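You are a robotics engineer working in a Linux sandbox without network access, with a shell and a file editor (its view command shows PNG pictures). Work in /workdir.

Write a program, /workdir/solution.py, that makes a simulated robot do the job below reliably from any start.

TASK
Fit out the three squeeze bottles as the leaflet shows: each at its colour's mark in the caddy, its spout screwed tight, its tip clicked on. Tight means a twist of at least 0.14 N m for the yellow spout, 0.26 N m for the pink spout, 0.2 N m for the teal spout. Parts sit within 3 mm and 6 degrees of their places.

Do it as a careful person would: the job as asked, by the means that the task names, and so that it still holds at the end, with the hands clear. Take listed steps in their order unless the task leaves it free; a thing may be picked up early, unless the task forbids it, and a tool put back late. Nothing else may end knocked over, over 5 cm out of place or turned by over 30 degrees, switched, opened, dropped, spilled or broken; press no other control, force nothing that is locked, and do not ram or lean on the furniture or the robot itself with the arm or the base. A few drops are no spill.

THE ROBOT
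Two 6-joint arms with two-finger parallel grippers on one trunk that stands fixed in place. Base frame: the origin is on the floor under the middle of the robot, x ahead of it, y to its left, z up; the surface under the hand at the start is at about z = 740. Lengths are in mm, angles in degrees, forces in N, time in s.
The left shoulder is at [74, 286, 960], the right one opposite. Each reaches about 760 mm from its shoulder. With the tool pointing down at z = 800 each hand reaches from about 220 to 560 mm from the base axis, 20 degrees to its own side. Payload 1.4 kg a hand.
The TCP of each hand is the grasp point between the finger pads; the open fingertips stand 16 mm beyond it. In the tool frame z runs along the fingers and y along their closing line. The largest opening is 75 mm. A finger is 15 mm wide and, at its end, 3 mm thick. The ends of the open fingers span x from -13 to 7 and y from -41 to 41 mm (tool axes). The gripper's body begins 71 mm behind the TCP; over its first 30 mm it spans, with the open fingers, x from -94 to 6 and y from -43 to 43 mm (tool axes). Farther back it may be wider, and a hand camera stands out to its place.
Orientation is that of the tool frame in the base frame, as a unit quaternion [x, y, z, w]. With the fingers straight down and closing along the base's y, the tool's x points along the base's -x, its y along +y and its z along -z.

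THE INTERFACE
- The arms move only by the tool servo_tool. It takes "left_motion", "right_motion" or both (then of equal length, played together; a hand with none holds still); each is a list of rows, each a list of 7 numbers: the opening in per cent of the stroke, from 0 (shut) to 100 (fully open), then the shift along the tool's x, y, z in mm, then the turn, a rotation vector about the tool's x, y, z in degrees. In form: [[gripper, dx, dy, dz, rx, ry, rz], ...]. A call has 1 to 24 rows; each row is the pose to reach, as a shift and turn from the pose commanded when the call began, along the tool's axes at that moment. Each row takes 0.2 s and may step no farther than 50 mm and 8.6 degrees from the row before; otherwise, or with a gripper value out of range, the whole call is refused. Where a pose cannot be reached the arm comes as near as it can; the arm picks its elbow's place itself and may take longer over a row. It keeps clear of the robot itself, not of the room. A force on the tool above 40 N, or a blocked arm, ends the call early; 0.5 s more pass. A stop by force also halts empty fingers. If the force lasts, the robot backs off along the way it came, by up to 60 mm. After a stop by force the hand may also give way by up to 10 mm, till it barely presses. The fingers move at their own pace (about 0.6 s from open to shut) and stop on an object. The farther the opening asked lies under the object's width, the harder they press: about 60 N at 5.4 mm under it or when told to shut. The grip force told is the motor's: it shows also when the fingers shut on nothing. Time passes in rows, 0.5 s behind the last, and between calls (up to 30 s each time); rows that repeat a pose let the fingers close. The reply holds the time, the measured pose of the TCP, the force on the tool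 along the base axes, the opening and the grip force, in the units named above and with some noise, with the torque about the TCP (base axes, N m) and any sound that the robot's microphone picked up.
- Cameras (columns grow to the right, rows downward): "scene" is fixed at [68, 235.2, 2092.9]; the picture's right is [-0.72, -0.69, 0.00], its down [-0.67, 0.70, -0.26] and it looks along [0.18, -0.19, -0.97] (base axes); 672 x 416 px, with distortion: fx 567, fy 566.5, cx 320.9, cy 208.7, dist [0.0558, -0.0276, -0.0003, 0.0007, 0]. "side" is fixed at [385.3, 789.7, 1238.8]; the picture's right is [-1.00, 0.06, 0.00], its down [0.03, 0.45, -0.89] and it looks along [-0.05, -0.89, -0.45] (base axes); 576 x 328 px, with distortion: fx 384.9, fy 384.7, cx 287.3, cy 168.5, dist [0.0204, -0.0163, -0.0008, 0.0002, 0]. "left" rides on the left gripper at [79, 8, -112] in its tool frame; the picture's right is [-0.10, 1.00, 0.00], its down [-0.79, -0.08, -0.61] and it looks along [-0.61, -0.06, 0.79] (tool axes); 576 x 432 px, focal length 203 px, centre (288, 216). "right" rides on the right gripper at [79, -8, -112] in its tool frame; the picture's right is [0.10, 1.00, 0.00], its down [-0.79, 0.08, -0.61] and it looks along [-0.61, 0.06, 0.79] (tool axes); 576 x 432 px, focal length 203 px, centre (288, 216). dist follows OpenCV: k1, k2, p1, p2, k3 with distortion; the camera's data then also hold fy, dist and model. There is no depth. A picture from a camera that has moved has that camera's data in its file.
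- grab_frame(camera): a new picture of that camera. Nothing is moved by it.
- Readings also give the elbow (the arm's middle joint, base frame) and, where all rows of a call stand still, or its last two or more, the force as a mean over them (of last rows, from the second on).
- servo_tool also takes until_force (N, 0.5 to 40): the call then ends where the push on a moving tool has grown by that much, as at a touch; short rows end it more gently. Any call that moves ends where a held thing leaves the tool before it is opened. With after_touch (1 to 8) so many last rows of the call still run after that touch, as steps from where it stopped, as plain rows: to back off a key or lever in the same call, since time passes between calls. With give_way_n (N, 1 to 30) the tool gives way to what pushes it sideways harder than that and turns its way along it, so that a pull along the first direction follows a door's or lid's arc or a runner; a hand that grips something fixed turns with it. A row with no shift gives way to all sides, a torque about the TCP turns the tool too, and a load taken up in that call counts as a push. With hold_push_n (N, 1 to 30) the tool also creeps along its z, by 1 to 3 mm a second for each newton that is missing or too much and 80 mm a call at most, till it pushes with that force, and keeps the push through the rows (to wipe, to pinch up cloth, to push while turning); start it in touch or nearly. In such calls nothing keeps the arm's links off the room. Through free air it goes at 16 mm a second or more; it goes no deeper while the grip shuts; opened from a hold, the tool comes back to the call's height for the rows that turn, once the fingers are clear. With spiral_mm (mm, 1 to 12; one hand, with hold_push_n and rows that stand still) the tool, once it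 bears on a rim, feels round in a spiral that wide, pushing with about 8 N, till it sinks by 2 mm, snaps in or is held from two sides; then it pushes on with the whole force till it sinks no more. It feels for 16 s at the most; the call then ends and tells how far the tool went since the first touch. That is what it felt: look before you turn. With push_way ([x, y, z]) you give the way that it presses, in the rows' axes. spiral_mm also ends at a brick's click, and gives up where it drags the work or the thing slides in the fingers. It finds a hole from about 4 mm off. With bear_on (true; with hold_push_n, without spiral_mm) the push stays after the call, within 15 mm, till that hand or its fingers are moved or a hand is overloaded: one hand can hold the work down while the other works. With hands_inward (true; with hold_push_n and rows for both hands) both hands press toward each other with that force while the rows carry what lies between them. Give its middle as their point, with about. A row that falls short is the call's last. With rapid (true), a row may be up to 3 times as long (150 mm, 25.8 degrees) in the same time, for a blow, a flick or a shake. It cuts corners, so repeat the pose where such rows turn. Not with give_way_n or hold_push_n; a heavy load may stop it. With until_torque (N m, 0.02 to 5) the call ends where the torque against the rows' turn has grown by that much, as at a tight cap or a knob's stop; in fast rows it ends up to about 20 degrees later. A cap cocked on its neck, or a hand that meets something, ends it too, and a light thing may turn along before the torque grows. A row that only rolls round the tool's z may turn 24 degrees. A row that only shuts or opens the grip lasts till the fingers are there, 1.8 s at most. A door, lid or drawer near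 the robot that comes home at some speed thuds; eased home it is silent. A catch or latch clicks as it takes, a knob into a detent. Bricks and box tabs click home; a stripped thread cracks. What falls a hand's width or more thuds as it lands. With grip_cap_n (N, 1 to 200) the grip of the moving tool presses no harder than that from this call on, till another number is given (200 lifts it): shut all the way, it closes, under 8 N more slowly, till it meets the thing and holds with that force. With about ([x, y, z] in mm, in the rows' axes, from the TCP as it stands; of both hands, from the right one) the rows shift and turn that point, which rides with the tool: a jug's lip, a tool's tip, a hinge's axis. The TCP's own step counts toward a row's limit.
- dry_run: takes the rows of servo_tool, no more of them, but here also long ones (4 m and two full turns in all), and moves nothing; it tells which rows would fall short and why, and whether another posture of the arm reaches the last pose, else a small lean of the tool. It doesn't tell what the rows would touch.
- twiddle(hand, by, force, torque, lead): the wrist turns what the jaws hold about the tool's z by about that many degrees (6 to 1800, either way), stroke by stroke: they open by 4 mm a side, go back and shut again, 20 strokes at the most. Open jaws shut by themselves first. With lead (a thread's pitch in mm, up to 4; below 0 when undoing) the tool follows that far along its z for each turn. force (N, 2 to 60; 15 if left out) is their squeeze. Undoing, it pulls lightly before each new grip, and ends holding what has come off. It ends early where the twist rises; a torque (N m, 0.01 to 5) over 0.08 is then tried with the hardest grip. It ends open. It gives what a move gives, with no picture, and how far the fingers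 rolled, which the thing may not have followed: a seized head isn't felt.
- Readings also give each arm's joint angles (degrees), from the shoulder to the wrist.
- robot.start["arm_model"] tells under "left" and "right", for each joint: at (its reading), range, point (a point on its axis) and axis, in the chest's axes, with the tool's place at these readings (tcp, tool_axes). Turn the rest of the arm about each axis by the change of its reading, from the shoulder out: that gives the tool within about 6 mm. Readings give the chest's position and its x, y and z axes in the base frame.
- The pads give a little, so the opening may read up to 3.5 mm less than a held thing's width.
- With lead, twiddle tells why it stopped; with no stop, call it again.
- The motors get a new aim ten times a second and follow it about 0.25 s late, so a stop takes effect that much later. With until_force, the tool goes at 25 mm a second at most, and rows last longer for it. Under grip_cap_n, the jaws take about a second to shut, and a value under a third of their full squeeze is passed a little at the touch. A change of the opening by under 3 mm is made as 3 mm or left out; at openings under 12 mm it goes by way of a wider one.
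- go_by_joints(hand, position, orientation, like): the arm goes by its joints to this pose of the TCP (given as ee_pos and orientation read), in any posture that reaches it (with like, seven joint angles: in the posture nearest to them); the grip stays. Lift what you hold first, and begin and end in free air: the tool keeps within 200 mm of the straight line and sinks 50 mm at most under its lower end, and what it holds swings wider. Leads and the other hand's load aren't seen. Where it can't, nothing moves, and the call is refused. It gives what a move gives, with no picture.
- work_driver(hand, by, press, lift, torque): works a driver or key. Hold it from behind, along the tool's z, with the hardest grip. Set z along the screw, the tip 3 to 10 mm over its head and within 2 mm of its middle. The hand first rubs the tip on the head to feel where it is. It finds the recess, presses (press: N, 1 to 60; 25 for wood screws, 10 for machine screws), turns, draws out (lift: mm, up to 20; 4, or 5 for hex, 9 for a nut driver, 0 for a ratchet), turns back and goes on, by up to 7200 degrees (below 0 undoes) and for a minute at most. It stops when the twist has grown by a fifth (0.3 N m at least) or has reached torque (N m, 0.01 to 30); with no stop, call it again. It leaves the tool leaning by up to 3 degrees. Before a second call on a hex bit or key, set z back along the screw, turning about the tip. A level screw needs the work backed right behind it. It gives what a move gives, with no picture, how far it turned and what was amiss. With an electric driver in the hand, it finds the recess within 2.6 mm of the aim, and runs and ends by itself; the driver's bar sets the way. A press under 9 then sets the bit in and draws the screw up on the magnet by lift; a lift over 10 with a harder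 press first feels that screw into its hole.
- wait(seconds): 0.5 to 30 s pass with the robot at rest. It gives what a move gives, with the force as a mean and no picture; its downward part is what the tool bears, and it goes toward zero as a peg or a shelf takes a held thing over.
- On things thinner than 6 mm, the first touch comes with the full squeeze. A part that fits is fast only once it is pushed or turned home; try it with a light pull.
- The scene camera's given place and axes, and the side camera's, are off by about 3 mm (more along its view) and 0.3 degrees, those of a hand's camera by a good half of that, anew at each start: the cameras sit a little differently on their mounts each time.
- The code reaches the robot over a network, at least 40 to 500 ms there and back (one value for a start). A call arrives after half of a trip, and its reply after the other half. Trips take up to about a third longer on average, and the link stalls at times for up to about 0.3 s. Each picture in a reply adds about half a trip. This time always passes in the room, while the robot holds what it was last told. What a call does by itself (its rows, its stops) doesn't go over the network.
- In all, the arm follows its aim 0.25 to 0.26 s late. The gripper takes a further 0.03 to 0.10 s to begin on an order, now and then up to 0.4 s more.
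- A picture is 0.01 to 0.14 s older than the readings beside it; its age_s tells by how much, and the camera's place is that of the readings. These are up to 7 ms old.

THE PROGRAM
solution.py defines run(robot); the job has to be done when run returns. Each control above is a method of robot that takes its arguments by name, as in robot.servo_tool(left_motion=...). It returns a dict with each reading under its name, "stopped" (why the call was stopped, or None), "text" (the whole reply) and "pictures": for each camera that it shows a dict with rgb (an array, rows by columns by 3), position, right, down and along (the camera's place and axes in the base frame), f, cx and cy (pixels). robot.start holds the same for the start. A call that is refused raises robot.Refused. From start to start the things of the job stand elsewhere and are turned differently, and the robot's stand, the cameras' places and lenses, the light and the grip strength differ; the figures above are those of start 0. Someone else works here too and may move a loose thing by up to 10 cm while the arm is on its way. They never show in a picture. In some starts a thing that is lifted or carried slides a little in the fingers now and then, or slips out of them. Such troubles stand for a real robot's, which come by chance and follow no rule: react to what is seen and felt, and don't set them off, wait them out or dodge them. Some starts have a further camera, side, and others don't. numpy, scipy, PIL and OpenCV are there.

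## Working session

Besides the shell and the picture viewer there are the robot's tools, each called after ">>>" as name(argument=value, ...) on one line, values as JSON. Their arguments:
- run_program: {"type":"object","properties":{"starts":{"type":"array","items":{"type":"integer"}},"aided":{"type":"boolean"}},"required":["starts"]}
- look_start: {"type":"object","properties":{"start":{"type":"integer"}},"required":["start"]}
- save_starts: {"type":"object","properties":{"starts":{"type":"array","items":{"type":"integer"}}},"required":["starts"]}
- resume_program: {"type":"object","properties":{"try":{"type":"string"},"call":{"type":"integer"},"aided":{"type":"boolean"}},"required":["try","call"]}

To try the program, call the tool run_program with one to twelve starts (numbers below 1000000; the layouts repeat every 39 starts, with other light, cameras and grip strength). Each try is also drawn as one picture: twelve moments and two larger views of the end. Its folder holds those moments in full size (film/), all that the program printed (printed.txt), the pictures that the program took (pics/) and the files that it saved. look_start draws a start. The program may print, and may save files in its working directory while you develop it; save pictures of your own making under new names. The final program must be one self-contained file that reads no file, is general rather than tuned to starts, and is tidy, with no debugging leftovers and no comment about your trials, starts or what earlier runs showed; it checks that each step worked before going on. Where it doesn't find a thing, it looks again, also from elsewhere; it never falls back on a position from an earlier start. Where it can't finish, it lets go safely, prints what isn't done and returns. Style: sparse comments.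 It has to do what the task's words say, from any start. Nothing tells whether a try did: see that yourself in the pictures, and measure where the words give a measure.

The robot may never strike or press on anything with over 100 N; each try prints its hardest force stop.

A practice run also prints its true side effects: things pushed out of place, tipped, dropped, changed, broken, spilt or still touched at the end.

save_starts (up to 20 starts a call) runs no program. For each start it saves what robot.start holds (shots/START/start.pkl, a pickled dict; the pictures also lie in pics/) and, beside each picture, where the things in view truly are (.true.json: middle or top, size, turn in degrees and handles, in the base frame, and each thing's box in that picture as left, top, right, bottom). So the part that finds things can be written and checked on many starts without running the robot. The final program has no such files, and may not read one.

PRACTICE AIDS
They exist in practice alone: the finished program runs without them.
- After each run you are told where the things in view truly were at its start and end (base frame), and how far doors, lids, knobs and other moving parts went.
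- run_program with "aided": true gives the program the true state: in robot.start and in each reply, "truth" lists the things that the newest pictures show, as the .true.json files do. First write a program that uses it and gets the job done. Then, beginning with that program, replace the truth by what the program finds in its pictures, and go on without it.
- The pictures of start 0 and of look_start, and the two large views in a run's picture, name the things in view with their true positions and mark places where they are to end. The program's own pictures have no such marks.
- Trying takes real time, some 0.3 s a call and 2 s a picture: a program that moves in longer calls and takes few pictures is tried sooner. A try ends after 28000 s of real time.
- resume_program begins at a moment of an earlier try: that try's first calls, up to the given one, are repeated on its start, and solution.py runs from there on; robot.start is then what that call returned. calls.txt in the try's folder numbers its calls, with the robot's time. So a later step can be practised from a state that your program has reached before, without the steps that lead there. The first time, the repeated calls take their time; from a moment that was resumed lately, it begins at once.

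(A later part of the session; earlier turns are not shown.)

```bash
cd /workdir/dev; cat src/a_geometry.py src/b_shapes.py src/c_pictures.py
```

```text
"""Fits out three squeeze bottles: bottles into the caddy, spouts screwed on, tips clicked on."""
import collections
import copy
import functools
import itertools

import cv2
import numpy as np
from scipy.spatial.transform import Rotation

rad, norm = np.radians, np.linalg.norm

# ---------------------------------------------------------------- geometry

UP = np.array([0.0, 0.0, 1.0])
DOWN = np.diag([-1.0, 1.0, -1.0])


def unit(v):
    return v / norm(v)


def cross(a, b):
    return a[..., [1, 2, 0]] * b[..., [2, 0, 1]] - a[..., [2, 0, 1]] * b[..., [1, 2, 0]]


def rot(v):
    t = norm(v)
    if t < 1e-12:
        return np.eye(3)
    k = np.array([[0, -v[2], v[1]], [v[2], 0, -v[0]], [-v[1], v[0], 0]]) / t
    return np.eye(3) + np.sin(t) * k + (1 - np.cos(t)) * k @ k


def rotvec(R):
    return Rotation.from_matrix(R).as_rotvec()


def rx(a):
    c, s = np.cos(a), np.sin(a)
    return np.array([[1, 0, 0], [0, c, -s], [0, s, c]])


def ry(a):
    c, s = np.cos(a), np.sin(a)
    return np.array([[c, 0, s], [0, 1, 0], [-s, 0, c]])


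def rz(a):
    c, s = np.cos(a), np.sin(a)
    return np.array([[c, -s, 0], [s, c, 0], [0, 0, 1]])


def pose(R, p):
    T = np.eye(4)
    T[:3, :3], T[:3, 3] = R, p
    return T


def inv(T):
    return pose(T[:3, :3].T, -T[:3, :3].T @ T[:3, 3])


def apply(T, P):
    return np.asarray(P, float) @ T[:3, :3].T + T[:3, 3]


def local(T, P):
    return (P - T[:3, 3]) @ T[:3, :3]


def shifted(T, d):
    return pose(T[:3, :3], T[:3, 3] + d)


def lifted(T, mm):
    return shifted(T, UP * mm)


def backed(T, mm):
    return shifted(T, -mm * T[:3, 2])


def bearing(v):
    return np.degrees(np.arctan2(v[1], v[0]))


def angle(u, v):
    return np.degrees(np.arccos(np.clip(u @ v, -1, 1)))


def direction(tilt, heading):
    return rz(rad(heading)) @ ry(rad(tilt)) @ UP


def frame(axis):
    """Axes with z along axis and y level."""
    return rz(np.arctan2(axis[1], axis[0])) @ ry(np.arccos(np.clip(axis[2], -1, 1)))


def attitude(heading, lean=0.0):
    """Tool axes: the camera stands behind the heading and sinks with a positive lean."""
    return rz(rad(heading)) @ ry(-rad(lean)) @ DOWN


def circle(n):
    t = np.arange(n) * 2 * np.pi / n
    return np.c_[np.cos(t), np.sin(t), np.zeros(n)]


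def rectangle(a, b, z=0.0):
    return np.array([[a, -b, z], [a, b, z], [-a, b, z], [-a, -b, z]], float)


def grid(*axes):
    return np.stack(np.meshgrid(*axes, indexing='ij'), -1).reshape(-1, len(axes)).astype(float)


def box_points(low, high, step):
    P = grid(*[np.linspace(a, b, int((b - a) / step) + 2) for a, b in zip(low, high)])
    return P[((P == low) | (P == high)).any(1)]


def box_distance(P, T, half):
    q = np.abs(T[:3, :3].T @ P.T - (T[:3, 3] @ T[:3, :3])[:, None]) - half[:, None]
    return np.sqrt((np.maximum(q, 0) ** 2).sum(0)) + np.minimum(q.max(0), 0)


def distances(A, B):
    """From each point of A to each point of B."""
    return np.sqrt(np.abs((A * A) @ np.ones((3, 1)) + (B * B) @ np.ones(3) - 2 * A @ B.T))


# ---------------------------------------------------------------- arm kinematics

SIDE = {'left': 1.0, 'right': -1.0}
UPPER_ARM, FOREARM, WRIST_DROP = 264.0, np.array([245.0, 0.0, 60.0]), 74.0
TCP_FROM_KNUCKLE = np.array([44.0, 0.0, 166.3])
LOW = rad([-148, -88, -88, -178, -88, -118])
HIGH = rad([148, 118, 85, -2, 88, 118])


def arm_base(hand):
    return np.array([60.0, 300.0 * SIDE[hand], 960.0])


def chain(hand, a):
    """A point on each joint's axis, those axes and the tool's pose, for the joint angles a."""
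    R1 = rz(a[0])
    R4 = R1 @ ry(a[1] + a[2] + a[3])
    R5 = R4 @ rx(a[4])
    R = R5 @ rz(a[5]) @ DOWN
    base = arm_base(hand)
    shoulder = base + 20 * R1[:, 0]
    elbow = shoulder + UPPER_ARM * (R1 @ ry(a[1]))[:, 2]
    wrist = elbow + R1 @ ry(a[1] + a[2]) @ FOREARM
    knuckle = wrist - WRIST_DROP * R4[:, 2]
    return (np.array([base, shoulder, elbow, wrist, knuckle, knuckle]),
            np.array([UP, R1[:, 1], R1[:, 1], R1[:, 1], R4[:, 0], R5[:, 2]]),
            pose(R, knuckle + R @ TCP_FROM_KNUCKLE))


def fk(hand, a):
    return chain(hand, a)[2]


def jacobian(hand, a, point):
    origins, axes, _ = chain(hand, a)
    return np.vstack([cross(axes, point - origins).T, axes.T])


def ik(hand, T):
    """Elbow-up joint angles for a tool pose; None where it is too far or too near."""
    w = T[:3, 3] - T[:3, :3] @ TCP_FROM_KNUCKLE - arm_base(hand)
    yaw = np.arctan2(w[1], w[0])
    M = rz(-yaw) @ T[:3, :3] @ DOWN
    pitch = np.arctan2(M[0, 2], M[2, 2])
    r = np.hypot(w[0], w[1]) - 20 + WRIST_DROP * np.sin(pitch)
    z = w[2] + WRIST_DROP * np.cos(pitch)
    d, fore = np.hypot(r, z), norm(FOREARM)
    if not 60 < d < UPPER_ARM + fore - 0.5:
        return None
    upper = np.arctan2(r, z) - np.arccos((UPPER_ARM ** 2 + d * d - fore ** 2) / (2 * UPPER_ARM * d))
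    lower = np.arctan2(FOREARM[2], FOREARM[0]) - np.arctan2(z - UPPER_ARM * np.cos(upper), r - UPPER_ARM * np.sin(upper))
    return np.array([yaw, upper, lower - upper, pitch - lower,
                     np.arcsin(np.clip(-M[1, 2], -1, 1)), np.arctan2(M[1, 0], M[1, 1])])


def leeway(a):
    """Degrees left to the nearest joint limit or to the stretched elbow."""
    if a is None:
        return -90.0
    return np.degrees(min((a - LOW).min(), (HIGH - a).min(), a[2] + rad(62)))



# ---------------------------------------------------------------- shapes of the things

TABLE, BOARD_TOP = 740.0, 749.0
BOARD_HALF = np.array([280.0, 100.0, 4.5])
CADDY_HALF = np.array([100.0, 36.0, 18.0])
HOLE_RADIUS, HOLE_DEPTH = 22.5, 28.0
HOLES = {'pink': 0.0, 'yellow': -62.0, 'teal': 62.0}
TWIST = {'pink': 0.26, 'yellow': 0.14, 'teal': 0.2}
SHEET, SHEET_HALF = pose(rx(rad(61.1)), [0, 63, 132.5]), np.array([210.0, 151.0, 2.0])
STAND, STAND_HALF = pose(np.eye(3), [-138, 0, 770]), np.array([300.0, 425.0, 80.0])
TRUNK, TRUNK_HALF = pose(np.eye(3), [0, 0, 1100]), np.array([70.0, 200.0, 250.0])
LABEL = (40.3, 69.8)


class Shape:
    """A solid of revolution, as convex sections of (height, radius), with the tilts at which it can rest."""

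    def __init__(self, name, sections, rests, coloured=None):
        self.name, self.rests = name, rests
        self.sections = [np.array(s, float) for s in sections]
        self.length = self.sections[-1][-1, 0]
        self.radius = self.sections[0][:, 1].max()
        self.span = np.hypot(self.length / 2, self.radius)
        self.rings = [self.surface(s, 40) for s in self.sections]
        self.coloured = [self.surface(s, 16) for s in coloured or sections]
        heights = [np.linspace(s[0, 0], s[-1, 0], int(np.ptp(s[:, 0]) / 9) + 2) for s in self.sections]
        self.cloud = np.vstack([self.surface(zip(h, np.interp(h, *s.T)), 16) for h, s in zip(heights, self.sections)])

    @staticmethod
    def surface(profile, n):
        return np.vstack([circle(n) * r + UP * h for h, r in profile])

    def radius_at(self, h):
        return max(np.interp(h, *s.T, left=0, right=0) for s in self.sections)

    def distance(self, P):
        r, h = np.hypot(P[:, 0], P[:, 1]), P[:, 2]
        pairs = [(r - np.interp(h, *s.T), np.maximum(s[0, 0] - h, h - s[-1, 0])) for s in self.sections]
        return np.min([np.hypot(np.maximum(a, 0), np.maximum(b, 0)) + np.minimum(np.maximum(a, b), 0)
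                       for a, b in pairs], 0)


BOTTLE = Shape('bottle', [[(0, 19.5), (2, 21.4), (78, 21.4), (83, 19.8), (88, 16), (90.5, 13)], [(90.5, 12.6), (103, 12.6), (105, 13.1)]], (0, 90, 180),
               coloured=[[(LABEL[0], 21.4), (LABEL[1], 21.4)]])
SPOUT = Shape('spout', [[(0, 15.8), (15, 15.9), (15.9, 15.3)], [(15.9, 6.7), (30, 5.8)], [(30, 2.8), (37, 2.8), (42, 1.5)]], (0, 90, 118))
TIP = Shape('tip', [[(0, 6.2), (17, 6.2), (18.9, 4.5)]], (0, 90, 180))


class Caddy:
    """The caddy's shape about its middle."""

    name = 'caddy'
    cloud = box_points(-CADDY_HALF, CADDY_HALF, 16)

    @staticmethod
    def distance(P):
        radial = np.hypot(np.minimum(np.abs(P[:, 0]), np.abs(np.abs(P[:, 0]) - HOLES['teal'])), P[:, 1])
        hollow = np.minimum(HOLE_RADIUS - radial, P[:, 2] - CADDY_HALF[2] + HOLE_DEPTH)
        return np.maximum(box_distance(P, np.eye(4), CADDY_HALF), hollow)


# The fingers, as rows of (z, rear edge x, thickness); their front edge is straight.
FINGER = np.array([(15.5, -3, 2.5), (12, -6, 3.5), (5, -13, 4.3), (-10, -27, 7.3), (-25, -42, 12.6),
                   (-40, -63, 19), (-46, -78, 21.4), (-51, -92, 24), (-62, -92, 24)])
FINGER_FRONT = 6.5
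PAD = ((-7.5, 0, 0), (7.5, 3, 16))
FINGERTIP_ALLOWANCE = 3.5
HAND_BOXES = [((-94, -45, -88), (7, 45, -62)), ((-75, -31, -200), (-13, 31, -88))]


def finger_points(heights, step):
    """Points on the finger of the tool's +y side, with the jaws shut."""
    rows = []
    for z in heights:
        rear, thick = (np.interp(-z, -FINGER[:, 0], FINGER[:, i]) for i in (1, 2))
        rows.append(grid(np.linspace(rear, FINGER_FRONT, int((FINGER_FRONT - rear) / step) + 2), [0, thick], [z]))
    return np.vstack(rows)


def both_fingers(P, opening):
    P = P + [0, opening / 2, 0]
    return [P, P * [1, -1, 1]]


FINGER_CLOUD = np.vstack([box_points(*PAD, 6), finger_points([5, 0], 7), finger_points([-7, -15, -24, -33, -42, -51, -62], 14)])
FINGER_PIECES = [finger_points(z, 200) for z in ([15.5, 12, 5, -10], [-10, -25, -40], [-40, -51, -62])]
HAND_CLOUD = {hand: np.vstack([box_points(*b, 22) for b in HAND_BOXES]
                              + [box_points((72, 8 * s - 13, -136), (98, 8 * s + 13, -109), 14),
                                 box_points((-13, 8 * s - 12, -140), (72, 8 * s + 12, -118), 25)])
              for hand, s in SIDE.items()}


def hand_points(hand, opening):
    return np.concatenate(both_fingers(FINGER_CLOUD, opening) + [HAND_CLOUD[hand]])


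def hand_distance(P, opening):
    """Distance from the hand, for points in its tool's axes."""
    boxes = HAND_BOXES + [((-13, -21, -140), (98, 21, -109))]
    boxes += [((rear, opening / 2, z), (FINGER_FRONT, opening / 2 + thick, top))
              for top, (z, rear, thick) in zip(FINGER[:-1, 0], FINGER[1:])]
    low, high = np.transpose(boxes, (1, 2, 0))[..., None]
    Q = np.array([P[:, 0], np.abs(P[:, 1]), P[:, 2]])[:, None]
    q = np.maximum(low - Q, Q - high)
    return (np.sqrt((np.maximum(q, 0) ** 2).sum(0)) + np.minimum(q.max(0), 0)).min(0)


BALL_RADII = np.array([48.0] * 6 + [42.0] * 4 + [40.0, 42.0])


def arm_balls(hand, a):
    """Centres and radii of balls that cover the arm's links."""
    (_, shoulder, elbow, wrist, knuckle, _), axes, _ = chain(hand, a)
    steps = np.arange(5)[:, None]
    return np.concatenate([shoulder + (elbow - shoulder) * steps / 4, elbow + (wrist - elbow) * (steps + 1) / 5,
                           [knuckle, knuckle + 60 * axes[4]]]), BALL_RADII


class Part:
    def __init__(self, colour, shape):
        self.colour, self.shape = colour, shape
        self.moves = 0
        self.forget()

    def forget(self):
        self.T = self.on_caddy = None
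        self.ends_known = self.shape is not TIP
        self.turn, self.done = 0.0, False

    def __str__(self):
        return f'{self.colour} {self.shape.name}'.strip()

    def point(self, h):
        return self.T[:3, 3] + h * self.T[:3, 2]

    @property
    def middle(self):
        return self.point(self.shape.length / 2)

    @property
    def axis(self):
        return self.T[:3, 2]

    @property
    def tilt(self):
        return angle(self.axis, UP)


# ---------------------------------------------------------------- pictures

RED, BLUE, GREY, TINT = np.array([[1, 0, 0], [0, 0, 1], [-1, 0, 1], [-1, 2, -1]], np.float32)
COLOUR = {'yellow': TINT, 'pink': -TINT / 2, 'teal': TINT}


class Shot:
    """A hand camera's picture with the place that it was taken from."""

    def __init__(self, picture):
        self.rgb = cv2.GaussianBlur(picture['rgb'].astype(np.float32), (0, 0), 0.6)
        U, _, V = np.linalg.svd(np.array([picture['right'], picture['down'], picture['along']]).T)
        self.T = pose(U @ V, picture['position'])
        self.f, self.centre = picture['f'], np.array([picture['cx'], picture['cy']]) - 0.5
        self.size = np.array(self.rgb.shape[1::-1])
        self.covered = np.zeros(self.rgb.shape[:2], np.uint8)
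        self.solids, self.masks = [], {}

    @property
    def eye(self):
        return self.T[:3, 3]

    def project(self, P):
        c = local(self.T, P)
        return self.centre + self.f * c[..., :2] / np.maximum(c[..., 2:], 1.0)

    def ray(self, uv):
        return unit(self.T[:3, :3] @ np.r_[(uv - self.centre) / self.f, 1])

    def slope(self, P, normal):
        """Pixels that each point's image moves along its normal for a millimetre along each base axis."""
        c = local(self.T, P)
        return np.c_[normal, -(normal * c[:, :2]).sum(1) / c[:, 2]] * self.f / c[:, 2:] @ self.T[:3, :3].T

    def sample(self, uv, image=None):
        uv = np.atleast_2d(uv).astype(np.float32)
        flat = uv if uv.ndim == 3 else uv[:, None]
        values = cv2.remap(self.rgb if image is None else image, flat[..., 0], flat[..., 1], cv2.INTER_LINEAR,
                           borderMode=cv2.BORDER_REPLICATE)
        return values if uv.ndim == 3 else values[:, 0]

    def in_clear(self, uv):
        inside = ((uv > 1) & (uv < self.size - 2)).all(-1)
        at = np.clip(np.round(uv).astype(int), 0, self.size - 1)
        return inside & (self.covered[at[..., 1], at[..., 0]] == 0)

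    def cover(self, pieces, rim):
        """Marks what the given convex pieces of the robot hide."""
        mask = np.zeros_like(self.covered)
        for P in pieces:
            P = P[local(self.T, P)[:, 2] > 8]
            if len(P) > 2:
                cv2.fillConvexPoly(mask, cv2.convexHull(np.clip(self.project(P), -3000, 3000).round().astype(np.int32)), 1)
        self.covered |= cv2.dilate(mask, cv2.getStructuringElement(cv2.MORPH_ELLIPSE, (2 * rim + 1,) * 2))

    def sees(self, P, but=(), rim=1.5):
        """Tells for each point whether it is in the picture, with neither robot nor known thing before it."""
        seen = self.in_clear(self.project(P)) & (local(self.T, P)[:, 2] > 20)
        for thing, T in self.solids:
            if thing in but or not seen.any():
                continue
            start, end = local(T, self.eye), local(T, P[seen])
            if thing == 'caddy':
                with np.errstate(divide='ignore', invalid='ignore'):
                    a, b = (-CADDY_HALF - start) / (end - start), (CADDY_HALF - start) / (end - start)
                entry = np.minimum(a, b).max(1)
                seen[seen] = (entry > np.maximum(a, b).min(1)) | (entry > 1) | (entry < 0)
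                continue
            way = (end - start) / norm(end - start, axis=1, keepdims=True)
            middle, span = UP * thing.shape.length / 2, thing.shape.span
            along = way @ (middle - start)
            near = norm(start + way * along[:, None] - middle, axis=1) < span + rim
            if near.any():
                steps = np.minimum(along[near, None] + np.linspace(-span, span, 15), norm(end - start, axis=1)[near, None])
                gaps = thing.shape.distance((start + way[near, None] * steps[..., None]).reshape(-1, 3))
                near[near] = gaps.reshape(-1, 15).min(1) < rim
                seen[seen] = ~near
        return seen

    def normals(self, P, along, outward):
        uv = self.project(P)
        t, out = self.project(P + 0.1 * along) - uv, self.project(P + 0.1 * outward) - uv
        n = np.c_[t[:, 1], -t[:, 0]] / (norm(t, axis=1, keepdims=True) + 1e-9)
        return n * np.sign((n * out).sum(1))[:, None]

    def edges(self, P, normal, weights, reach, least=12.0, shift=0.0):
        """Offsets along the normals to where the weighted colour falls off, and which of them were found."""
        if not len(P):
            return np.zeros(0), np.zeros(0, bool)
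        steps = np.arange(-reach - 1.5, reach + 1.51, 0.5)
        uv = (self.project(P) + shift)[:, None] + steps[:, None] * normal[:, None]
        aside = normal[:, None, ::-1] * [0.9, -0.9]
        values = (sum(self.sample(uv + k * aside) for k in (-1, 0, 1)) * np.reshape(weights, (-1, 1, 3))).sum(2) / 3
        drop, steps = values[:, :-4] - values[:, 4:], steps[2:-2]
        score = drop * self.in_clear(uv[:, 2:-2]) * np.exp(-0.5 * (steps / reach) ** 2)
        k, i = score[:, 1:-1].argmax(1) + 1, np.arange(len(P))
        before, peak, after = drop[i, k - 1], drop[i, k], drop[i, k + 1]
        offset = steps[k] + 0.25 * (before - after) / np.minimum(before - 2 * peak + after, -1e-6)
        return offset, (peak > least) & (score[i, k] > 0) & (peak >= before) & (peak >= after)

    def colour_mask(self, colour):
        if not self.masks:
            total = self.rgb.sum(2) + 30
            tint, warmth = self.rgb @ TINT / total, self.rgb @ -GREY / total
            usable = (self.covered == 0) & (total > 85)
            tint -= np.median(tint[usable][::7])
            found = {'yellow': (tint > 0.065) & (warmth > 0.25), 'pink': tint < -0.28, 'teal': (tint > 0.075) & (warmth < -0.05)}
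            self.masks = {name: (mask & usable).astype(np.uint8) for name, mask in found.items()}
        return self.masks[colour]


def trust(residual, scale):
    return 1 / (1 + (residual / scale) ** 2) ** 2


def polyline(corners, step):
    """Points along a level, anticlockwise outline, with their ways along it and out of it."""
    P, along = [], []
    for a, b in zip(corners, np.roll(corners, -1, 0)):
        n = max(int(norm(b - a) / step), 1)
        P.append(a + np.outer((np.arange(n) + 0.5) / n, b - a))
        along.append(np.tile(unit(b - a), (n, 1)))
    along = np.vstack(along)
    return np.vstack(P), along, cross(along, UP)


def outline(shot, shape, T):
    """Points of a part's outline in a picture, their outward normals there, and which lie on its coloured surface."""
    hulls = []
    for ring in shape.rings:
        P = apply(T, ring)
        uv = shot.project(P).astype(np.float32)
        order = cv2.convexHull(uv, returnPoints=False)[:, 0]
        hulls.append((P[order], uv[order]))
    points, normals = [], []
    for k, (P, uv) in enumerate(hulls):
        side = np.roll(uv, -1, 0) - uv
        length = norm(side, axis=1) + 1e-6
        ends = np.cumsum(length)
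        at = np.linspace(0, ends[-1], int(np.clip(ends[-1] / 1.5, 16, 140)), endpoint=False)
        i = np.searchsorted(ends, at, side='right')
        share = ((at - ends[i] + length[i]) / length[i])[:, None]
        Q, q = P[i] + share * (np.roll(P, -1, 0) - P)[i], uv[i] + share * side[i]
        free = np.ones(len(Q), bool)
        for _, other in hulls[:k] + hulls[k + 1:]:
            way = np.roll(other, -1, 0) - other
            out = np.c_[way[:, 1], -way[:, 0]] / (norm(way, axis=1, keepdims=True) + 1e-6)
            free &= (q @ out.T - (other * out).sum(1)).max(1) > 1
        points.append(Q[free])
        normals.append((np.c_[side[i, 1], -side[i, 0]] / length[i, None])[free])
    P, n = np.vstack(points), np.vstack(normals)
    if shape is not BOTTLE:
        return P, n, np.ones(len(P), bool)
    h = local(T, P)[:, 2]
    coloured = (h > LABEL[0]) & (h < LABEL[1])
    for height, sign in zip(LABEL, (-1, 1)):
        radial = circle(60) @ T[:3, :3].T
        rim = apply(T, UP * height) + radial * BOTTLE.radius
        front = ((shot.eye - rim) * radial).sum(1) > 0.2 * norm(shot.eye - rim, axis=1)
        P = np.vstack([P, rim[front]])
        n = np.vstack([n, shot.normals(rim[front], cross(radial[front], T[:3, 2]), sign * T[:3, 2])])
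        coloured = np.r_[coloured, np.ones(front.sum(), bool)]
    return P, n, coloured


def showing(shot, part, T):
    """The share of a part's outline that is in view, and how much of that borders on its colour."""
    if local(shot.T, T[:3, 3])[2] < 60:
        return 0.0, 1.0
    P, n, coloured = outline(shot, part.shape, T)
    seen = shot.sees(P, but=(part,))
    inside = (shot.project(P) - 2 * n)[seen & coloured]
    return seen.mean(), shot.sample(inside, shot.colour_mask(part.colour)).mean() if len(inside) > 8 else 1.0


def moved(T, twist, about):
    R = rot(twist[3:])
    return pose(R @ T[:3, :3], about + twist[:3] + R @ (T[:3, 3] - about))


def fit_part(part, T, shots, prior, reaches=(4, 2.5, 1.5, 1.5), doubt=0.7, but=()):
    """Moves a part's outline onto the edges in the pictures; gives its pose and the share of the outline found.

    Each picture may slip by as much as its camera's place is in doubt (mm)."""
    shape, count = part.shape, 6 + 2 * len(shots)
    slips, share = np.zeros(count - 6), 0.0
    stiffness = np.repeat([(norm(shot.eye - T[:3, 3]) / shot.f / d) ** 2
                           for shot, d in zip(shots, np.broadcast_to(doubt, len(shots)))], 2)
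    for reach in reaches:
        middle = apply(T, UP * shape.length / 2)
        rows, offsets, weights, tried = [], [], [], 0.0
        for i, shot in enumerate(shots):
            P, n, coloured = outline(shot, shape, T)
            seen = shot.sees(P, but=(part, *but))
            P, n, coloured = P[seen], n[seen], coloured[seen]
            offset, ok = shot.edges(P, n, np.where(coloured[:, None], COLOUR[part.colour], BLUE), reach, 8.0,
                                    slips[2 * i:2 * i + 2])
            g, weight = shot.slope(P[ok], n[ok]), np.where(coloured, 2.0, 0.7)
            J = np.zeros((len(g), count))
            J[:, :6], J[:, 6 + 2 * i:8 + 2 * i] = np.c_[g, cross(P[ok] - middle, g)], n[ok]
            rows.append(J)
            offsets.append(offset[ok])
            weights.append(weight[ok])
            tried += weight.sum()
        J, offset, weight = np.vstack(rows), np.concatenate(offsets), np.concatenate(weights)
        base = prior(T)
        K = np.zeros((len(base), count))
        for j, nudge in enumerate(np.diag([0.01] * 3 + [0.001] * 3)):
            K[:, j] = (prior(moved(T, nudge, middle)) - base) / nudge[j]
        held_back = K.T @ K + np.diag(np.r_[[0.01] * 3, [10.0] * 3, stiffness])
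        pull, step = K.T @ base + np.r_[np.zeros(6), stiffness * slips], np.zeros(count)
        for scale in (reach, reach / 2, reach / 2):
            w = weight * trust(J @ step - offset, scale)
            step = np.linalg.solve(J.T @ (J * w[:, None]) + held_back, J.T @ (w * offset) - pull)
        share = weight @ np.exp(-0.5 * ((J @ step - offset) / 0.7) ** 2) / max(tried, 24)
        step[3:6] -= T[:3, 2] * (step[3:6] @ T[:3, 2])
        T, slips = moved(T, step[:6], middle), slips + step[6:]
    return T, share


def calibrate_mount(shot, opening):
    """The camera's place on the hand, from the fingers' outline in a picture whose pose is given in tool axes."""
    z = np.arange(13.0, -46, -1.0)
    edge = np.c_[np.full(len(z), FINGER_FRONT), np.interp(-z, -FINGER[:, 0], FINGER[:, 2]), z]
    P = np.vstack(both_fingers(edge, opening))
    along = np.vstack([np.gradient(side, axis=0) for side in both_fingers(edge, opening)])
    outward = np.sign(P * [0, 1, 0])
    ends = np.vstack(both_fingers(grid([FINGER_FRONT], [0.6, 1.0, 1.4, 1.8], [FINGER[0, 0] - 0.5]), opening))
    rail = grid([FINGER_FRONT], np.sign(shot.eye[1]) * np.arange(5, 26, 2), [-64])
    P = np.vstack([P, ends, rail])
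    along = np.vstack([along, np.tile([0, 1.0, 0], (len(ends) + len(rail), 1))])
    outward = np.vstack([outward, np.tile(UP, (len(ends) + len(rail), 1))])
    given = shot.eye.copy()
    for reach in (10, 7, 4, 3, 2, 2):
        n = shot.normals(P, along, outward)
        offset, ok = shot.edges(P, n, -RED, reach, 8.0)
        J, shift = -shot.slope(P[ok], n[ok]), np.zeros(3)
        for scale in (reach, reach / 2):
            w = trust(J @ shift - offset[ok], scale)
            shift = np.linalg.solve(J.T @ (J * w[:, None]) + np.eye(3) / 3, J.T @ (w * offset[ok]) + (given - shot.eye) / 3)
        shot.T = shifted(shot.T, shift)
    return shot.T
```

```bash
cd /workdir/dev; cat src/d_arm.py
```

```text
# ---------------------------------------------------------------- moving an arm

FRICTION = rad([0.35, 1.2, 0.9, 0.7, 0.55, 0.55])
STICK_SLIP = rad([0.12, 0.5, 0.35, 0.15, 0.13, 0.13])
BACKLASH = rad(0.13)
STIFFNESS = np.array([80.0, 80, 80, 10, 10, 10]) * 1000
# Spread of an arm's errors: joint offsets, base shift and tilt, tool shift and turn, and the joints' passing play.
ARM_SPREAD = np.r_[rad([2.0] * 6), [6.0] * 3, rad([0.3] * 2), [1.5] * 3, rad([0.6] * 3), rad([0.16] * 6)]
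LEVER_LENGTHS = np.array([500.0, 550, 400, 240, 180, 120])
PAD_MIDDLE = np.array([0.0, 0.0, 9.0])


class Trouble(Exception):
    """A step went wrong; the scene has to be looked at again."""


class Shifted(Trouble):
    """A part lies a little otherwise than planned for."""


def between(A, B, step, turn=7.0):
    """Poses on the straight way from A to B."""
    shift, spin = B[:3, 3] - A[:3, 3], rotvec(B[:3, :3] @ A[:3, :3].T)
    n = int(max(norm(shift) / step, np.degrees(norm(spin)) / turn)) + 1
    return [pose(rot(spin * s) @ A[:3, :3], A[:3, 3] + shift * s) for s in np.arange(1, n + 1) / n]


def search_way(from_start, from_goal, free):
    """Grows ways from both ends at random till two of them can be joined."""
    random = np.random.default_rng(0)
    ends = np.array([from_start[0][0], from_goal[0][0]])
    for ways, others in [(from_start, from_goal), (from_goal, from_start)] * 400:
        aim = random.uniform(ends.min(0) - rad([35, 50, 40, 40, 40, 30]), ends.max(0) + rad([35, 0, 20, 40, 40, 30]))
        way = min(ways, key=lambda way: norm(way[-1] - aim))
        a = way[-1] + (aim - way[-1]) * min(1, 0.5 / norm(aim - way[-1]))
        if leeway(a) > 1 and free(way[-1], a):
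            ways.append(way + [a])
            other = min(others, key=lambda way: norm(way[-1] - a))
            if free(a, other[-1]):
                return (ways[-1] + other[::-1])[::1 if ways is from_start else -1][1:]
    return None


class Arm:
    def __init__(self, world, hand, error):
        self.world, self.hand, self.error = world, hand, error
        self.aim = self.read()
        self.opening = 75.0
        self.held = self.grasp = self.steadies = None
        self.lag = {1: FRICTION.copy(), -1: -FRICTION}
        self.last_way = np.zeros(6)
        self.seen_at = self.joints
        self.camera = self.given_camera = None

    def reading(self, name):
        return np.array(self.world.reply[f'{self.hand}_{name}'], float)

    def read(self):
        return pose(Rotation.from_quat(self.reading('orientation')).as_matrix(), self.reading('ee_pos'))

    @property
    def joints(self):
        a = ik(self.hand, self.read())
        if a is None:
            q, s = self.reading('joint angles'), SIDE[self.hand]
            a = rad([-s * q[0], q[1], q[3] - 90, q[4] - 90, s * (q[5] - 90), s * q[6]])
        return a - BACKLASH * self.last_way

    @property
    def width(self):
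        return float(self.reading('gripper_width'))

    @property
    def engaged(self):
        return self.held or self.steadies

    def tool(self, a=None, error=None):
        """The tool's true pose."""
        e = self.error if error is None else error
        T = fk(self.hand, (self.joints if a is None else a) + e[:6] + e[17:])
        return moved(T, np.r_[e[6:11], 0], arm_base(self.hand)) @ pose(rot(e[14:17]), e[11:14])

    def solve(self, T):
        """The joint angles that bring the tool truly to T, or None."""
        e, base = self.error, arm_base(self.hand)
        a = ik(self.hand, inv(moved(np.eye(4), np.r_[e[6:11], 0], base)) @ T @ inv(pose(rot(e[14:17]), e[11:14])))
        return None if a is None else a - e[:6] - e[17:]

    def body(self, a=None, width=None):
        """What the other arm has to keep clear of."""
        a = self.joints if a is None else a
        return *arm_balls(self.hand, a), self.tool(a), width or self.width

    def levers(self, a, point):
        """How a point of the tool shifts and turns with each joint."""
        a = a + self.error[:6]
        return jacobian(self.hand, a, apply(fk(self.hand, a), point))

    def send(self, aims, **options):
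        """Plays poses as rows; tells whether all of them ran."""
        if self.aim is None:
            self.regain()
        dense = []
        for T in aims:
            dense += between(dense[-1] if dense else self.aim, T, 48, 8.4)
        while dense:
            part, dense = dense[:24], dense[24:]
            steps = [inv(self.aim) @ T for T in part]
            rows = [[self.opening / 0.75, *D[:3, 3].tolist(), *np.degrees(rotvec(D[:3, :3])).tolist()] for D in steps]
            reply = self.world.call('servo_tool', **{self.hand + '_motion': rows}, **options)
            self.aim = part[-1]
            if reply['stopped'] or any('out of reach' in key for key in reply):
                note('STOPPED', reply['stopped'], [v for key, v in reply.items() if 'out of reach' in key])
                self.aim = None
                return False
        return True

    def regain(self):
        """After a stop the commanded pose is unknown: gives it anew."""
        T = self.read()
        self.world.call('go_by_joints', hand=self.hand, position=T[:3, 3].tolist(),
                        orientation=Rotation.from_matrix(T[:3, :3]).as_quat().tolist())
        self.aim = T

    def follow(self, path, rest=3, learn=True, press=0.0):
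        """Moves through joint angles, each joint led by as much as its friction holds it back.

        The soft joints are led on farther so as to press down by so many newtons (one value, or one a row)."""
        if self.aim is None:
            self.regain()
        start = self.joints
        turned, way, aims = start.copy(), np.zeros(6), []
        idle = start + BACKLASH * self.last_way + (self.lag[1] + self.lag[-1]) / 2
        for a, force in zip(path, np.broadcast_to(press, len(path))):
            moving = np.abs(a - turned) > rad(0.12)
            way[moving], turned[moving] = np.sign(a - turned)[moving], a[moving]
            led = np.where(way == 0, idle, turned + np.where(way > 0, self.lag[1], self.lag[-1]) + BACKLASH * way)
            if force:
                led = led - force * self.levers(a, PAD_MIDDLE)[2] / STIFFNESS
            aims.append(fk(self.hand, np.clip(led, LOW, HIGH)))
        if not self.send(aims + aims[-1:] * rest):
            raise Trouble(f'the {self.hand} arm was stopped')
        stirred = np.abs(self.joints - start) > rad(0.1)
        self.last_way = np.where(stirred & (way != 0), way, self.last_way)
        if learn and rest > 1 and not (self.held and self.held.shape is Caddy):
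            short = turned - self.joints
            for s in (1, -1):
                change = np.where(stirred, 0.35 * short, s * rad(0.15)) * (way == s)
                self.lag[s] = s * np.clip(s * (self.lag[s] + change), 0.1 * FRICTION, 2.5 * FRICTION)

    def straight(self, A, B, step):
        """Joint angles on the straight way from A to B, as far as the arm reaches."""
        return list(itertools.takewhile(lambda a: leeway(a) > -1, map(self.solve, between(A, B, step))))

    def line(self, T, step, partly=False):
        path = self.straight(self.tool(), T, step)
        if not partly and leeway(self.solve(T)) <= -1:
            raise Trouble('a straight move is out of reach')
        if path:
            self.follow(path)

    def bear(self, *forces):
        """Stays where it is and presses down by these forces in turn."""
        self.follow([self.joints] * len(forces), rest=2, learn=False, press=forces)

    def route(self, start, goal, room):
        """Joint angles by which the arm, with what it holds, gets from start to goal clear of everything."""
        other = self.world.other(self)
        given = dict(but=(self.held, other.held), opening=max(self.width, 0 if self.held else self.opening),
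                     beside=other.body(), load=self.held and apply(self.grasp, self.held.shape.cloud))
        ends = [(a, self.world.gaps(self, a, **given) - 1) for a in (start, goal)]
        ends = [(a, np.minimum(gaps, max(gaps.min(), 0) + room / 3)) for a, gaps in ends]

        def free(a, b):
            sweep, share, spare = np.abs(b - a) @ LEVER_LENGTHS + 1, 0.0, 0.0
            while share < 1:
                share = min(share + max(spare, 24) / sweep, 1.0)
                q = a + (b - a) * share
                need = np.minimum(*[gaps + np.degrees(np.abs(q - end).max()) * room / 30 for end, gaps in ends])
                spare = (self.world.gaps(self, q, **given) - np.minimum(need, room)).min()
                if spare < 0:
                    return False
            return True

        def raised(a):
            T = self.tool(a)
            above = [self.solve(W) for W in (lifted(T, 40), backed(T, 50), lifted(T, 90), lifted(T, 150))]
            folded = [a + rad([0, -t, t / 2, t / 2, 0, 0]) for t in (12, 25, 45)] + [a - rad([0, t, 0, 0, 0, 0]) for t in (12, 25)]
            return [a] + [q for q in above + folded if leeway(q) > 1 and free(a, q)]

        if free(start, goal):
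            return [goal]
        near_start, near_goal = raised(start), raised(goal)
        for a, b in sorted(itertools.product(near_start, near_goal), key=lambda p: norm(p[0] - start) + norm(p[1] - goal)):
            if free(a, b):
                return [a, b, goal]
        return search_way([[start, a] for a in near_start], [[goal, b] for b in near_goal], free) if room < 10 else None

    def travel(self, goal, rest=3, make_way=True):
        other = self.world.other(self)
        stops = self.route(self.joints, goal, 18)
        if not stops and make_way and other.park():
            stops = self.route(self.joints, goal, 18)
        stops = stops or self.route(self.joints, goal, 7)
        if not stops:
            note('NO WAY', np.degrees(self.joints), np.degrees(goal))
            raise Trouble(f'no free way for the {self.hand} arm')
        path = [self.joints]
        for b in stops:
            a = path[-1]
            ends = np.array([fk(self.hand, q)[:3, 3] for q in np.linspace(a, b, 6)])
            n = max(norm(np.diff(ends, axis=0), axis=1).sum() / (22 if self.held else 30), np.degrees(norm(b - a)) / 6)
            if n > 0.01:
                s = np.linspace(0, 1, int(n) + 3)[1:]
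                path += [a + (b - a) * share for share in (s + s * s * (3 - 2 * s)) / 2]
        self.follow(path[1:] or path, rest)

    def park(self):
        """Folds a free arm out of the way; tells whether it moved."""
        goal = rad([40 * SIDE[self.hand], 0, 0, -10, 0, 0])
        if self.engaged or np.abs(self.joints - goal).max() < rad(5):
            return False
        self.travel(goal, rest=1, make_way=False)
        return True

    def settle(self, T, within, point=PAD_MIDDLE, way=UP, along=1.0, tries=5):
        """Works a point of the tool toward its place at the pose T; gives the miss that is left.

        A miss along the given way counts only by the share along, and a turn about the upright hardly at all."""
        W = np.diag([1.0, 1, 1, 20, 20, 8])
        W[:3, :3] -= (1 - along) * np.outer(way, way)
        for left in range(tries, -1, -1):
            now, a = self.tool(), self.joints
            miss = W @ np.r_[apply(T, point) - apply(now, point), rotvec(T[:3, :3] @ now[:3, :3].T)]
            if not left or max(norm(miss[:3]), norm(miss[3:]) - 0.2) < within:
                break
            J, options = W @ self.levers(a, point), []
            for chosen in list(itertools.product((0, 1), repeat=6))[1:]:
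                step = np.linalg.solve((J * chosen).T @ (J * chosen) + 20 * np.eye(6), (J * chosen).T @ miss)
                if (np.abs(step) > rad(0.12)).sum() == sum(chosen):
                    options.append((norm(J @ step - miss) ** 2 + norm(J * STICK_SLIP * chosen) ** 2, step))
            if not options:
                break
            step = min(options, key=lambda o: o[0])[1]
            self.follow([a + step * share for share in ((0.5, 1) if np.abs(step).max() > rad(0.8) else (1,))], rest=2)
        return norm(miss[:3])

    def grip(self, opening, **options):
        if self.aim is None:
            self.regain()
        self.opening = opening
        self.send([self.aim] * 2, **options)
        return self.width

    def release(self, opening, retreat):
        self.grip(min(opening, 75.0))
        self.steadies = None
        self.line(backed(self.tool(), retreat), 7, partly=True)
```

```bash
cd /workdir/dev; cat src/e_world.py
```

```text
# ---------------------------------------------------------------- where things are

def mosaic(shots, z, measure, step=4.0):
    """The pictures' mean view from above of the plane at height z, with the place of each cell."""
    P = grid(np.arange(100, 860, step), np.arange(-640, 640, step), [z]).reshape(int(760 / step), -1, 3)
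    total, count = np.zeros(P.shape[:2], np.float32), np.zeros(P.shape[:2], np.float32)
    for shot in shots:
        uv = shot.project(P)
        weight = shot.in_clear(uv) * (local(shot.T, P)[..., 2] > 50) * (300 / norm(P - shot.eye, axis=2)) ** 4
        total += measure(shot.sample(uv)) * weight
        count += weight
    return total / np.maximum(count, 1e-6), count > 0.005, P


def best_match(image, P, template, yaws, allowed=True):
    """Slides a template, a function of its own x and y, over a mosaic; gives the best score and pose."""
    step = P[1, 0, 0] - P[0, 0, 0]
    span = np.arange(-85, 86) * step
    cells = grid(span, span, [0])
    best = -np.inf, None
    for yaw in yaws:
        kernel = template(*(cells @ rz(rad(yaw)))[:, :2].T).reshape(len(span), -1).astype(np.float32)
        score = np.where(allowed, cv2.filter2D(image.astype(np.float32), -1, kernel, borderType=cv2.BORDER_CONSTANT), -np.inf)
        at = np.unravel_index(score.argmax(), score.shape)
        if score[at] > best[0]:
            best = score[at], pose(rz(rad(yaw)), P[at])
    return best


def contrast(inside, outside):
    return inside / inside.sum() - outside / outside.sum()


def board_template(x, y):
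    beyond = np.maximum(np.abs(x) - BOARD_HALF[0], np.abs(y) - BOARD_HALF[1])
    return contrast((beyond < 0) & (beyond > -35), (beyond > 0) & (beyond < 30))


def caddy_template(x, y, holes=HOLES.values()):
    hole = np.min([np.hypot(x - h, y) for h in holes], 0)
    return contrast((hole > HOLE_RADIUS + 2) & (hole < 35), hole < HOLE_RADIUS - 2)


def leaflet_template(x, y):
    beside = np.abs(x) - SHEET_HALF[0]
    return contrast((beside < 0) & (y > 0) & (y < 40), (beside < 30) & (y > -30) & (y < 30) & ((y < 0) | (beside > 8)))


def greyness(rgb):
    return rgb @ GREY / (rgb.sum(-1) + 20)


def landmarks():
    rim = circle(36)
    holes = [(rim * HOLE_RADIUS + [x, 0, CADDY_HALF[2]], cross(UP, rim), -rim) for x in HOLES.values()]
    top = polyline(rectangle(*CADDY_HALF), 4)
    return {'board': (polyline(rectangle(*BOARD_HALF - [1.6, 1.6, 0]), 5), GREY, 15.0),
            'caddy': ([np.vstack(k) for k in zip(top, *holes)], RED, 10.0)}


class World:
    """What is known of the scene and of the arms' errors, kept up to date from the hand cameras' pictures."""

    LANDMARKS = landmarks()
    SLOT = {'left': slice(0, 23), 'right': slice(23, 46), 'board': slice(46, 52), 'caddy': slice(52, 58)}

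    def __init__(self, robot):
        self.robot, self.reply = robot, robot.start
        self.errors = np.zeros(58)
        self.spread = np.diag(np.r_[ARM_SPREAD, ARM_SPREAD, np.full(12, 1e-4)] ** 2)
        self.arms = {hand: Arm(self, hand, self.errors[self.SLOT[hand]]) for hand in SIDE}
        self.places = {'board': None, 'caddy': None, 'leaflet': None}
        self.parts = {(colour, shape): Part(colour, shape) for shape in (BOTTLE, SPOUT, TIP) for colour in HOLES}
        self.reserved = np.zeros((0, 3))
        self.station = None
        for hand, arm in self.arms.items():
            shot = Shot(robot.start['pictures'][hand])
            shot.T = arm.given_camera = inv(arm.read()) @ shot.T
            arm.camera = calibrate_mount(shot, arm.width)

    def call(self, name, **arguments):
        try:
            self.reply = getattr(self.robot, name)(**arguments)
        except self.robot.Refused as refusal:
            raise Trouble(f'{name} was refused: {refusal}')
        self.update_parts()
        return self.reply

    def update_parts(self):
        for part in self.parts.values():
            if part.on_caddy is not None:
                part.T = self.places['caddy'] @ part.on_caddy
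        for arm in self.arms.values():
            if arm.held:
                arm.held.T = arm.tool() @ arm.grasp

    def other(self, arm):
        return self.arms['left' if arm.hand == 'right' else 'right']

    def under(self, part):
        return self.parts[part.colour, BOTTLE if part.shape is SPOUT else SPOUT]

    def loose(self):
        return [part for part in self.parts.values() if part.T is not None and part.on_caddy is None]

    def set_place(self, name, T, spread):
        slot = self.SLOT[name]
        self.places[name] = T
        self.spread[slot, :] = self.spread[:, slot] = 0
        self.spread[slot, slot] = np.diag(np.maximum(spread, 1e-4) ** 2)

    def loosen(self, name, mm, degrees):
        slot = self.SLOT[name]
        self.spread[slot, slot] += np.diag(np.array([mm, mm, 0, 0, 0, rad(degrees)]) ** 2)

    def snap(self, arm):
        """A new picture of that hand's camera, placed by the arm's readings alone."""
        shot = Shot(self.robot.grab_frame(camera=arm.hand)['pictures'][arm.hand])
        a = ik(arm.hand, shot.T @ inv(arm.given_camera))
        shot.arm, shot.joints = arm, arm.joints if a is None else a - BACKLASH * arm.last_way
        shot.T = arm.tool(shot.joints) @ arm.camera
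        for each in self.arms.values():
            pieces = [side for piece in FINGER_PIECES for side in both_fingers(piece, each.width)]
            pieces += [box_points(*box, 20) for box in HAND_BOXES]
            if each is not arm:
                pieces.append(each.camera[:3, 3] + box_points((-85, -14, -28), (20, 14, 4), 30))
                shot.cover([c + r * box_points((-0.8,) * 3, (0.8,) * 3, 2) for c, r in zip(*arm_balls(each.hand, each.joints))], 2)
            shot.cover([apply(arm.tool(shot.joints) if each is arm else each.tool(), P) for P in pieces], 2 if each is arm else 4)
        self.note_solids(shot)
        return shot

    def note_solids(self, shot):
        shot.solids = [(part, part.T) for part in self.parts.values() if part.T is not None]
        if self.places['caddy'] is not None:
            shot.solids.append(('caddy', self.places['caddy']))

    def locate(self, shot, reach=None, names=('board', 'caddy')):
        """Refines the picture's place, the arm's errors and the landmarks' places by the landmarks' edges."""
        arm, slot = shot.arm, self.SLOT[shot.arm.hand]
        play = slice(slot.stop - 6, slot.stop)
        kept = 0.97 * np.exp(-np.degrees(np.abs(shot.joints - arm.seen_at).max()) / 12)
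        arm.seen_at = shot.joints
        self.errors[play] *= kept
        self.spread[play, :] *= kept
        self.spread[:, play] *= kept
        self.spread[play, play] += np.diag(ARM_SPREAD[17:] ** 2) * (1 - kept ** 2)
        names = [name for name in names if self.places[name] is not None]
        errors, places = self.errors.copy(), dict(self.places)
        shot.T = arm.tool(shot.joints) @ arm.camera
        lever = np.zeros((6, 58))
        for i, nudge in enumerate(np.diag(ARM_SPREAD / 1000)):
            T = arm.tool(shot.joints, arm.error + nudge) @ arm.camera
            lever[:, slot.start + i] = np.r_[T[:3, 3] - shot.eye, rotvec(T[:3, :3] @ shot.T[:3, :3].T)] / nudge[i]
        if reach is None:
            doubt = np.sqrt(np.diag(lever @ self.spread @ lever.T))
            reach = np.clip(2.5 * shot.f * (doubt[:3].max() / 250 + doubt[3:].max()), 5, 24)
        prior, change, shot.found = np.linalg.inv(self.spread), np.zeros(58), {}
        for reach in np.geomspace(reach, 2, 3 + int(reach / 6)):
            rows, offsets = [np.zeros((0, 58))], [[]]
            for name in names:
                (P, along, outward), weights, least = self.LANDMARKS[name]
                T = self.places[name]
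                P = apply(T, P)
                seen = shot.sees(P, but=(name,), rim=3)
                n = shot.normals(P[seen], along[seen] @ T[:3, :3].T, outward[seen] @ T[:3, :3].T)
                offset, ok = shot.edges(P[seen], n, weights, reach, least)
                shot.found[name] = (ok & (np.abs(offset) < 1.5)).sum(), seen.sum()
                P = P[seen][ok]
                g = shot.slope(P, n[ok])
                J = -np.c_[g, cross(P - shot.eye, g)] @ lever
                J[:, self.SLOT[name]] = np.c_[g, cross(P - T[:3, 3], g)]
                rows.append(J)
                offsets.append(offset[ok])
            J, offset, step = np.vstack(rows), np.concatenate(offsets), np.zeros(58)
            for scale in (reach, reach / 2, reach / 3, reach / 3):
                w = trust(J @ step - offset, scale) / max(reach / 4, 1.0) ** 2
                H = prior + J.T @ (J * w[:, None])
                step = np.linalg.solve(H, J.T @ (w * offset) - prior @ change)
            change += step
            self.errors[:46] = errors[:46] + change[:46]
            for name in ('board', 'caddy'):
                if places[name] is not None:
                    self.places[name] = moved(places[name], change[self.SLOT[name]], places[name][:3, 3])
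            shot.T = arm.tool(shot.joints) @ arm.camera
        self.spread = np.linalg.inv(H)
        self.update_parts()
        self.note_solids(shot)
        return shot

    def look(self, arm, **options):
        return self.locate(self.snap(arm), **options)

    def find_board(self, shots):
        grey, seen, P = mosaic(shots, BOARD_TOP, greyness)
        wood = np.percentile(grey[seen & (np.abs(P[..., 1]) < 450) & (P[..., 0] > 230) & (P[..., 0] < 600)], 20)
        score, T = best_match(np.clip((grey - wood) / -wood, 0, 1) * seen + 0.3 * ~seen, P, board_template,
                              range(-180, 0, 5), P[..., 0] > 280)
        self.set_place('board', shifted(T, -UP * BOARD_HALF[2]), np.array([20, 20, 0, 0, 0, rad(4)]))
        return score

    def find_leaflet(self, shots):
        blue, seen, P = mosaic(shots, TABLE, lambda rgb: np.log(rgb[..., 2] + 10))
        board = np.abs(local(self.places['board'], P))[..., :2] - BOARD_HALF[:2]
        seen &= board.max(2) > 6
        wood = np.percentile(blue[seen & (board.max(2) < 60)], 40)
        score, self.places['leaflet'] = best_match(np.clip(blue - wood, 0, 0.6) * seen + 0.15 * ~seen, P, leaflet_template,
                                                   range(-135, -44, 2), P[..., 0] > self.places['board'][0, 3] + 60)
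        return score

    def find_caddy(self, shots):
        red, seen, P = mosaic(shots, BOARD_TOP + 2 * CADDY_HALF[2], lambda rgb: np.log(rgb[..., 0] + 15))
        near = (np.abs(local(self.places['board'], P))[..., :2] < BOARD_HALF[:2] + 110).all(2)
        score, T = best_match(np.where(seen, red, np.median(red[seen])), P, caddy_template, range(-180, 0, 4), near)
        self.set_place('caddy', shifted(T, -UP * CADDY_HALF[2]), np.r_[[6.0] * 3, rad([5, 5, 4])])
        return score

    def read_marks(self, shots):
        """Turns the caddy's frame so that each colour's hole is at its mark; tells whether the marks leave no doubt."""
        votes = {}
        for turn in (0, np.pi):
            T = self.places['caddy'] @ pose(rz(turn), [0, 0, 0])
            seen = coloured = 0.0
            for shot in shots:
                slant = -(local(T, shot.eye)[1] + CADDY_HALF[1]) / norm(shot.eye - T[:3, 3])
                for colour in ('pink', 'teal') if slant > 0.15 else ():
                    P = apply(T, grid(HOLES[colour] + np.arange(-12, 13, 6), [-CADDY_HALF[1] - 0.5], [-4, 0, 4]))
                    P = P[shot.sees(P, but=('caddy',))]
                    if len(P):
                        seen += slant * len(P)
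                        coloured += slant * shot.sample(shot.project(P), shot.colour_mask(colour)).sum()
            votes[turn] = (coloured - 0.25 * seen) / (seen + 10)
        if votes[np.pi] > votes[0]:
            self.places['caddy'] = self.places['caddy'] @ pose(rz(np.pi), [0, 0, 0])
        return abs(votes[0] - votes[np.pi]) > 0.08

    def level_caddy(self):
        """A caddy that is seen nearly flat on the board or the table stands exactly so."""
        T = self.places['caddy']
        foot = min((TABLE, BOARD_TOP), key=lambda z: abs(T[2, 3] - CADDY_HALF[2] - z))
        if angle(T[:3, 2], UP) < 2.0:
            T = pose(rz(np.arctan2(T[1, 0], T[0, 0])), [*T[:2, 3], foot + CADDY_HALF[2]])
            self.set_place('caddy', T, np.array([2, 2, 0, 0, 0, rad(1)]))

    def ground(self, P, but=()):
        """Each point's distance from everything but the parts and the arms."""
        d = box_distance(P, STAND, STAND_HALF)
        if 'floor' not in but:
            d = np.minimum(d, P[:, 2] - TABLE)
        if self.places['board'] is not None and 'floor' not in but:
            d = np.minimum(d, box_distance(P, self.places['board'], BOARD_HALF))
        if self.places['leaflet'] is not None and 'leaflet' not in but:
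            d = np.minimum(d, box_distance(P, self.places['leaflet'] @ SHEET, SHEET_HALF))
        if self.places['caddy'] is not None and 'caddy' not in but:
            d = np.minimum(d, Caddy.distance(local(self.places['caddy'], P)))
        return d

    def distance(self, P, but=()):
        """Each point's distance from everything but the arms; parts that are far off count as balls."""
        parts = [part for part in self.parts.values() if part.T is not None and part not in but]
        rough = distances(np.reshape([part.middle for part in parts], (-1, 3)), P)
        rough -= np.array([part.shape.span for part in parts])[:, None]
        for i in np.flatnonzero(rough.min(1) < 30):
            near = rough[i] < 30
            rough[i, near] = parts[i].shape.distance(local(parts[i].T, P[near]))
        return np.minimum(self.ground(P, but), rough.min(0, initial=np.inf))

    def gap(self, *given, **named):
        return self.gaps(*given, **named).min()

    def gaps(self, arm, a, but=(), opening=None, load=None, beside=None):
        """The room around each point of an arm at the joint angles a; beside is the other arm's body."""
        T = arm.tool(a)
        P = hand_points(arm.hand, arm.width if opening is None else opening)
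        balls, radii = (each[3:] for each in arm_balls(arm.hand, a))
        P = np.concatenate([apply(T, P) + np.outer(P[:, 2] > 8, UP * FINGERTIP_ALLOWANCE),
                            apply(T, np.zeros((0, 3)) if load is None else load), balls])
        d = np.minimum(self.distance(P, but), box_distance(P, TRUNK, TRUNK_HALF))
        if beside is not None:
            centres, sizes, tool, width = beside
            d = np.minimum(d, (distances(centres, P) - sizes[:, None]).min(0) - 8)
            rough = distances(apply(tool, [[0, 0, -90]]), P)[0] - 135
            near = rough < 70
            if near.any():
                rough[near] = hand_distance(local(tool, P[near]), width) - 2
            d = np.minimum(d, rough)
        d[-len(radii):] -= radii
        return d

    def floor(self, P):
        return np.where((np.abs(local(self.places['board'], P)[:, :2]) < BOARD_HALF[:2]).all(1), BOARD_TOP, TABLE)

    def resting(self, part, T0, mm=20.0, tilt=None):
        """What is expected of a loose part: it touches the ground, near T0, and has the given tilt if there is one."""
        middle = UP * part.shape.length / 2

        def prior(T):
            gap = self.ground(apply(T, part.shape.cloud), but=('leaflet',)).min()
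            terms = [[gap / 0.3], (apply(T, middle) - apply(T0, middle)) / mm, (T[:3, 2] - T0[:3, 2]) / 0.3]
            if tilt is not None:
                terms.append(T[:2, 2] / 0.003 if tilt in (0, 180) else [(angle(T[:3, 2], UP) - tilt) / 0.5])
            return np.concatenate(terms)
        return prior

    def rest_tilt(self, part, T):
        """The tilt of a part that rests on level ground; None where it is propped on something."""
        tilt = min(part.shape.rests, key=lambda t: abs(t - angle(T[:3, 2], UP)))
        P = apply(T, part.shape.cloud)
        beside = self.distance(P, but=(part, 'floor')).min()
        propped = np.ptp(self.floor(np.vstack([P + 3 * d for d in circle(4)]))) > 0 or beside < 4
        return None if propped and abs(tilt - angle(T[:3, 2], UP)) > 6 else tilt
```

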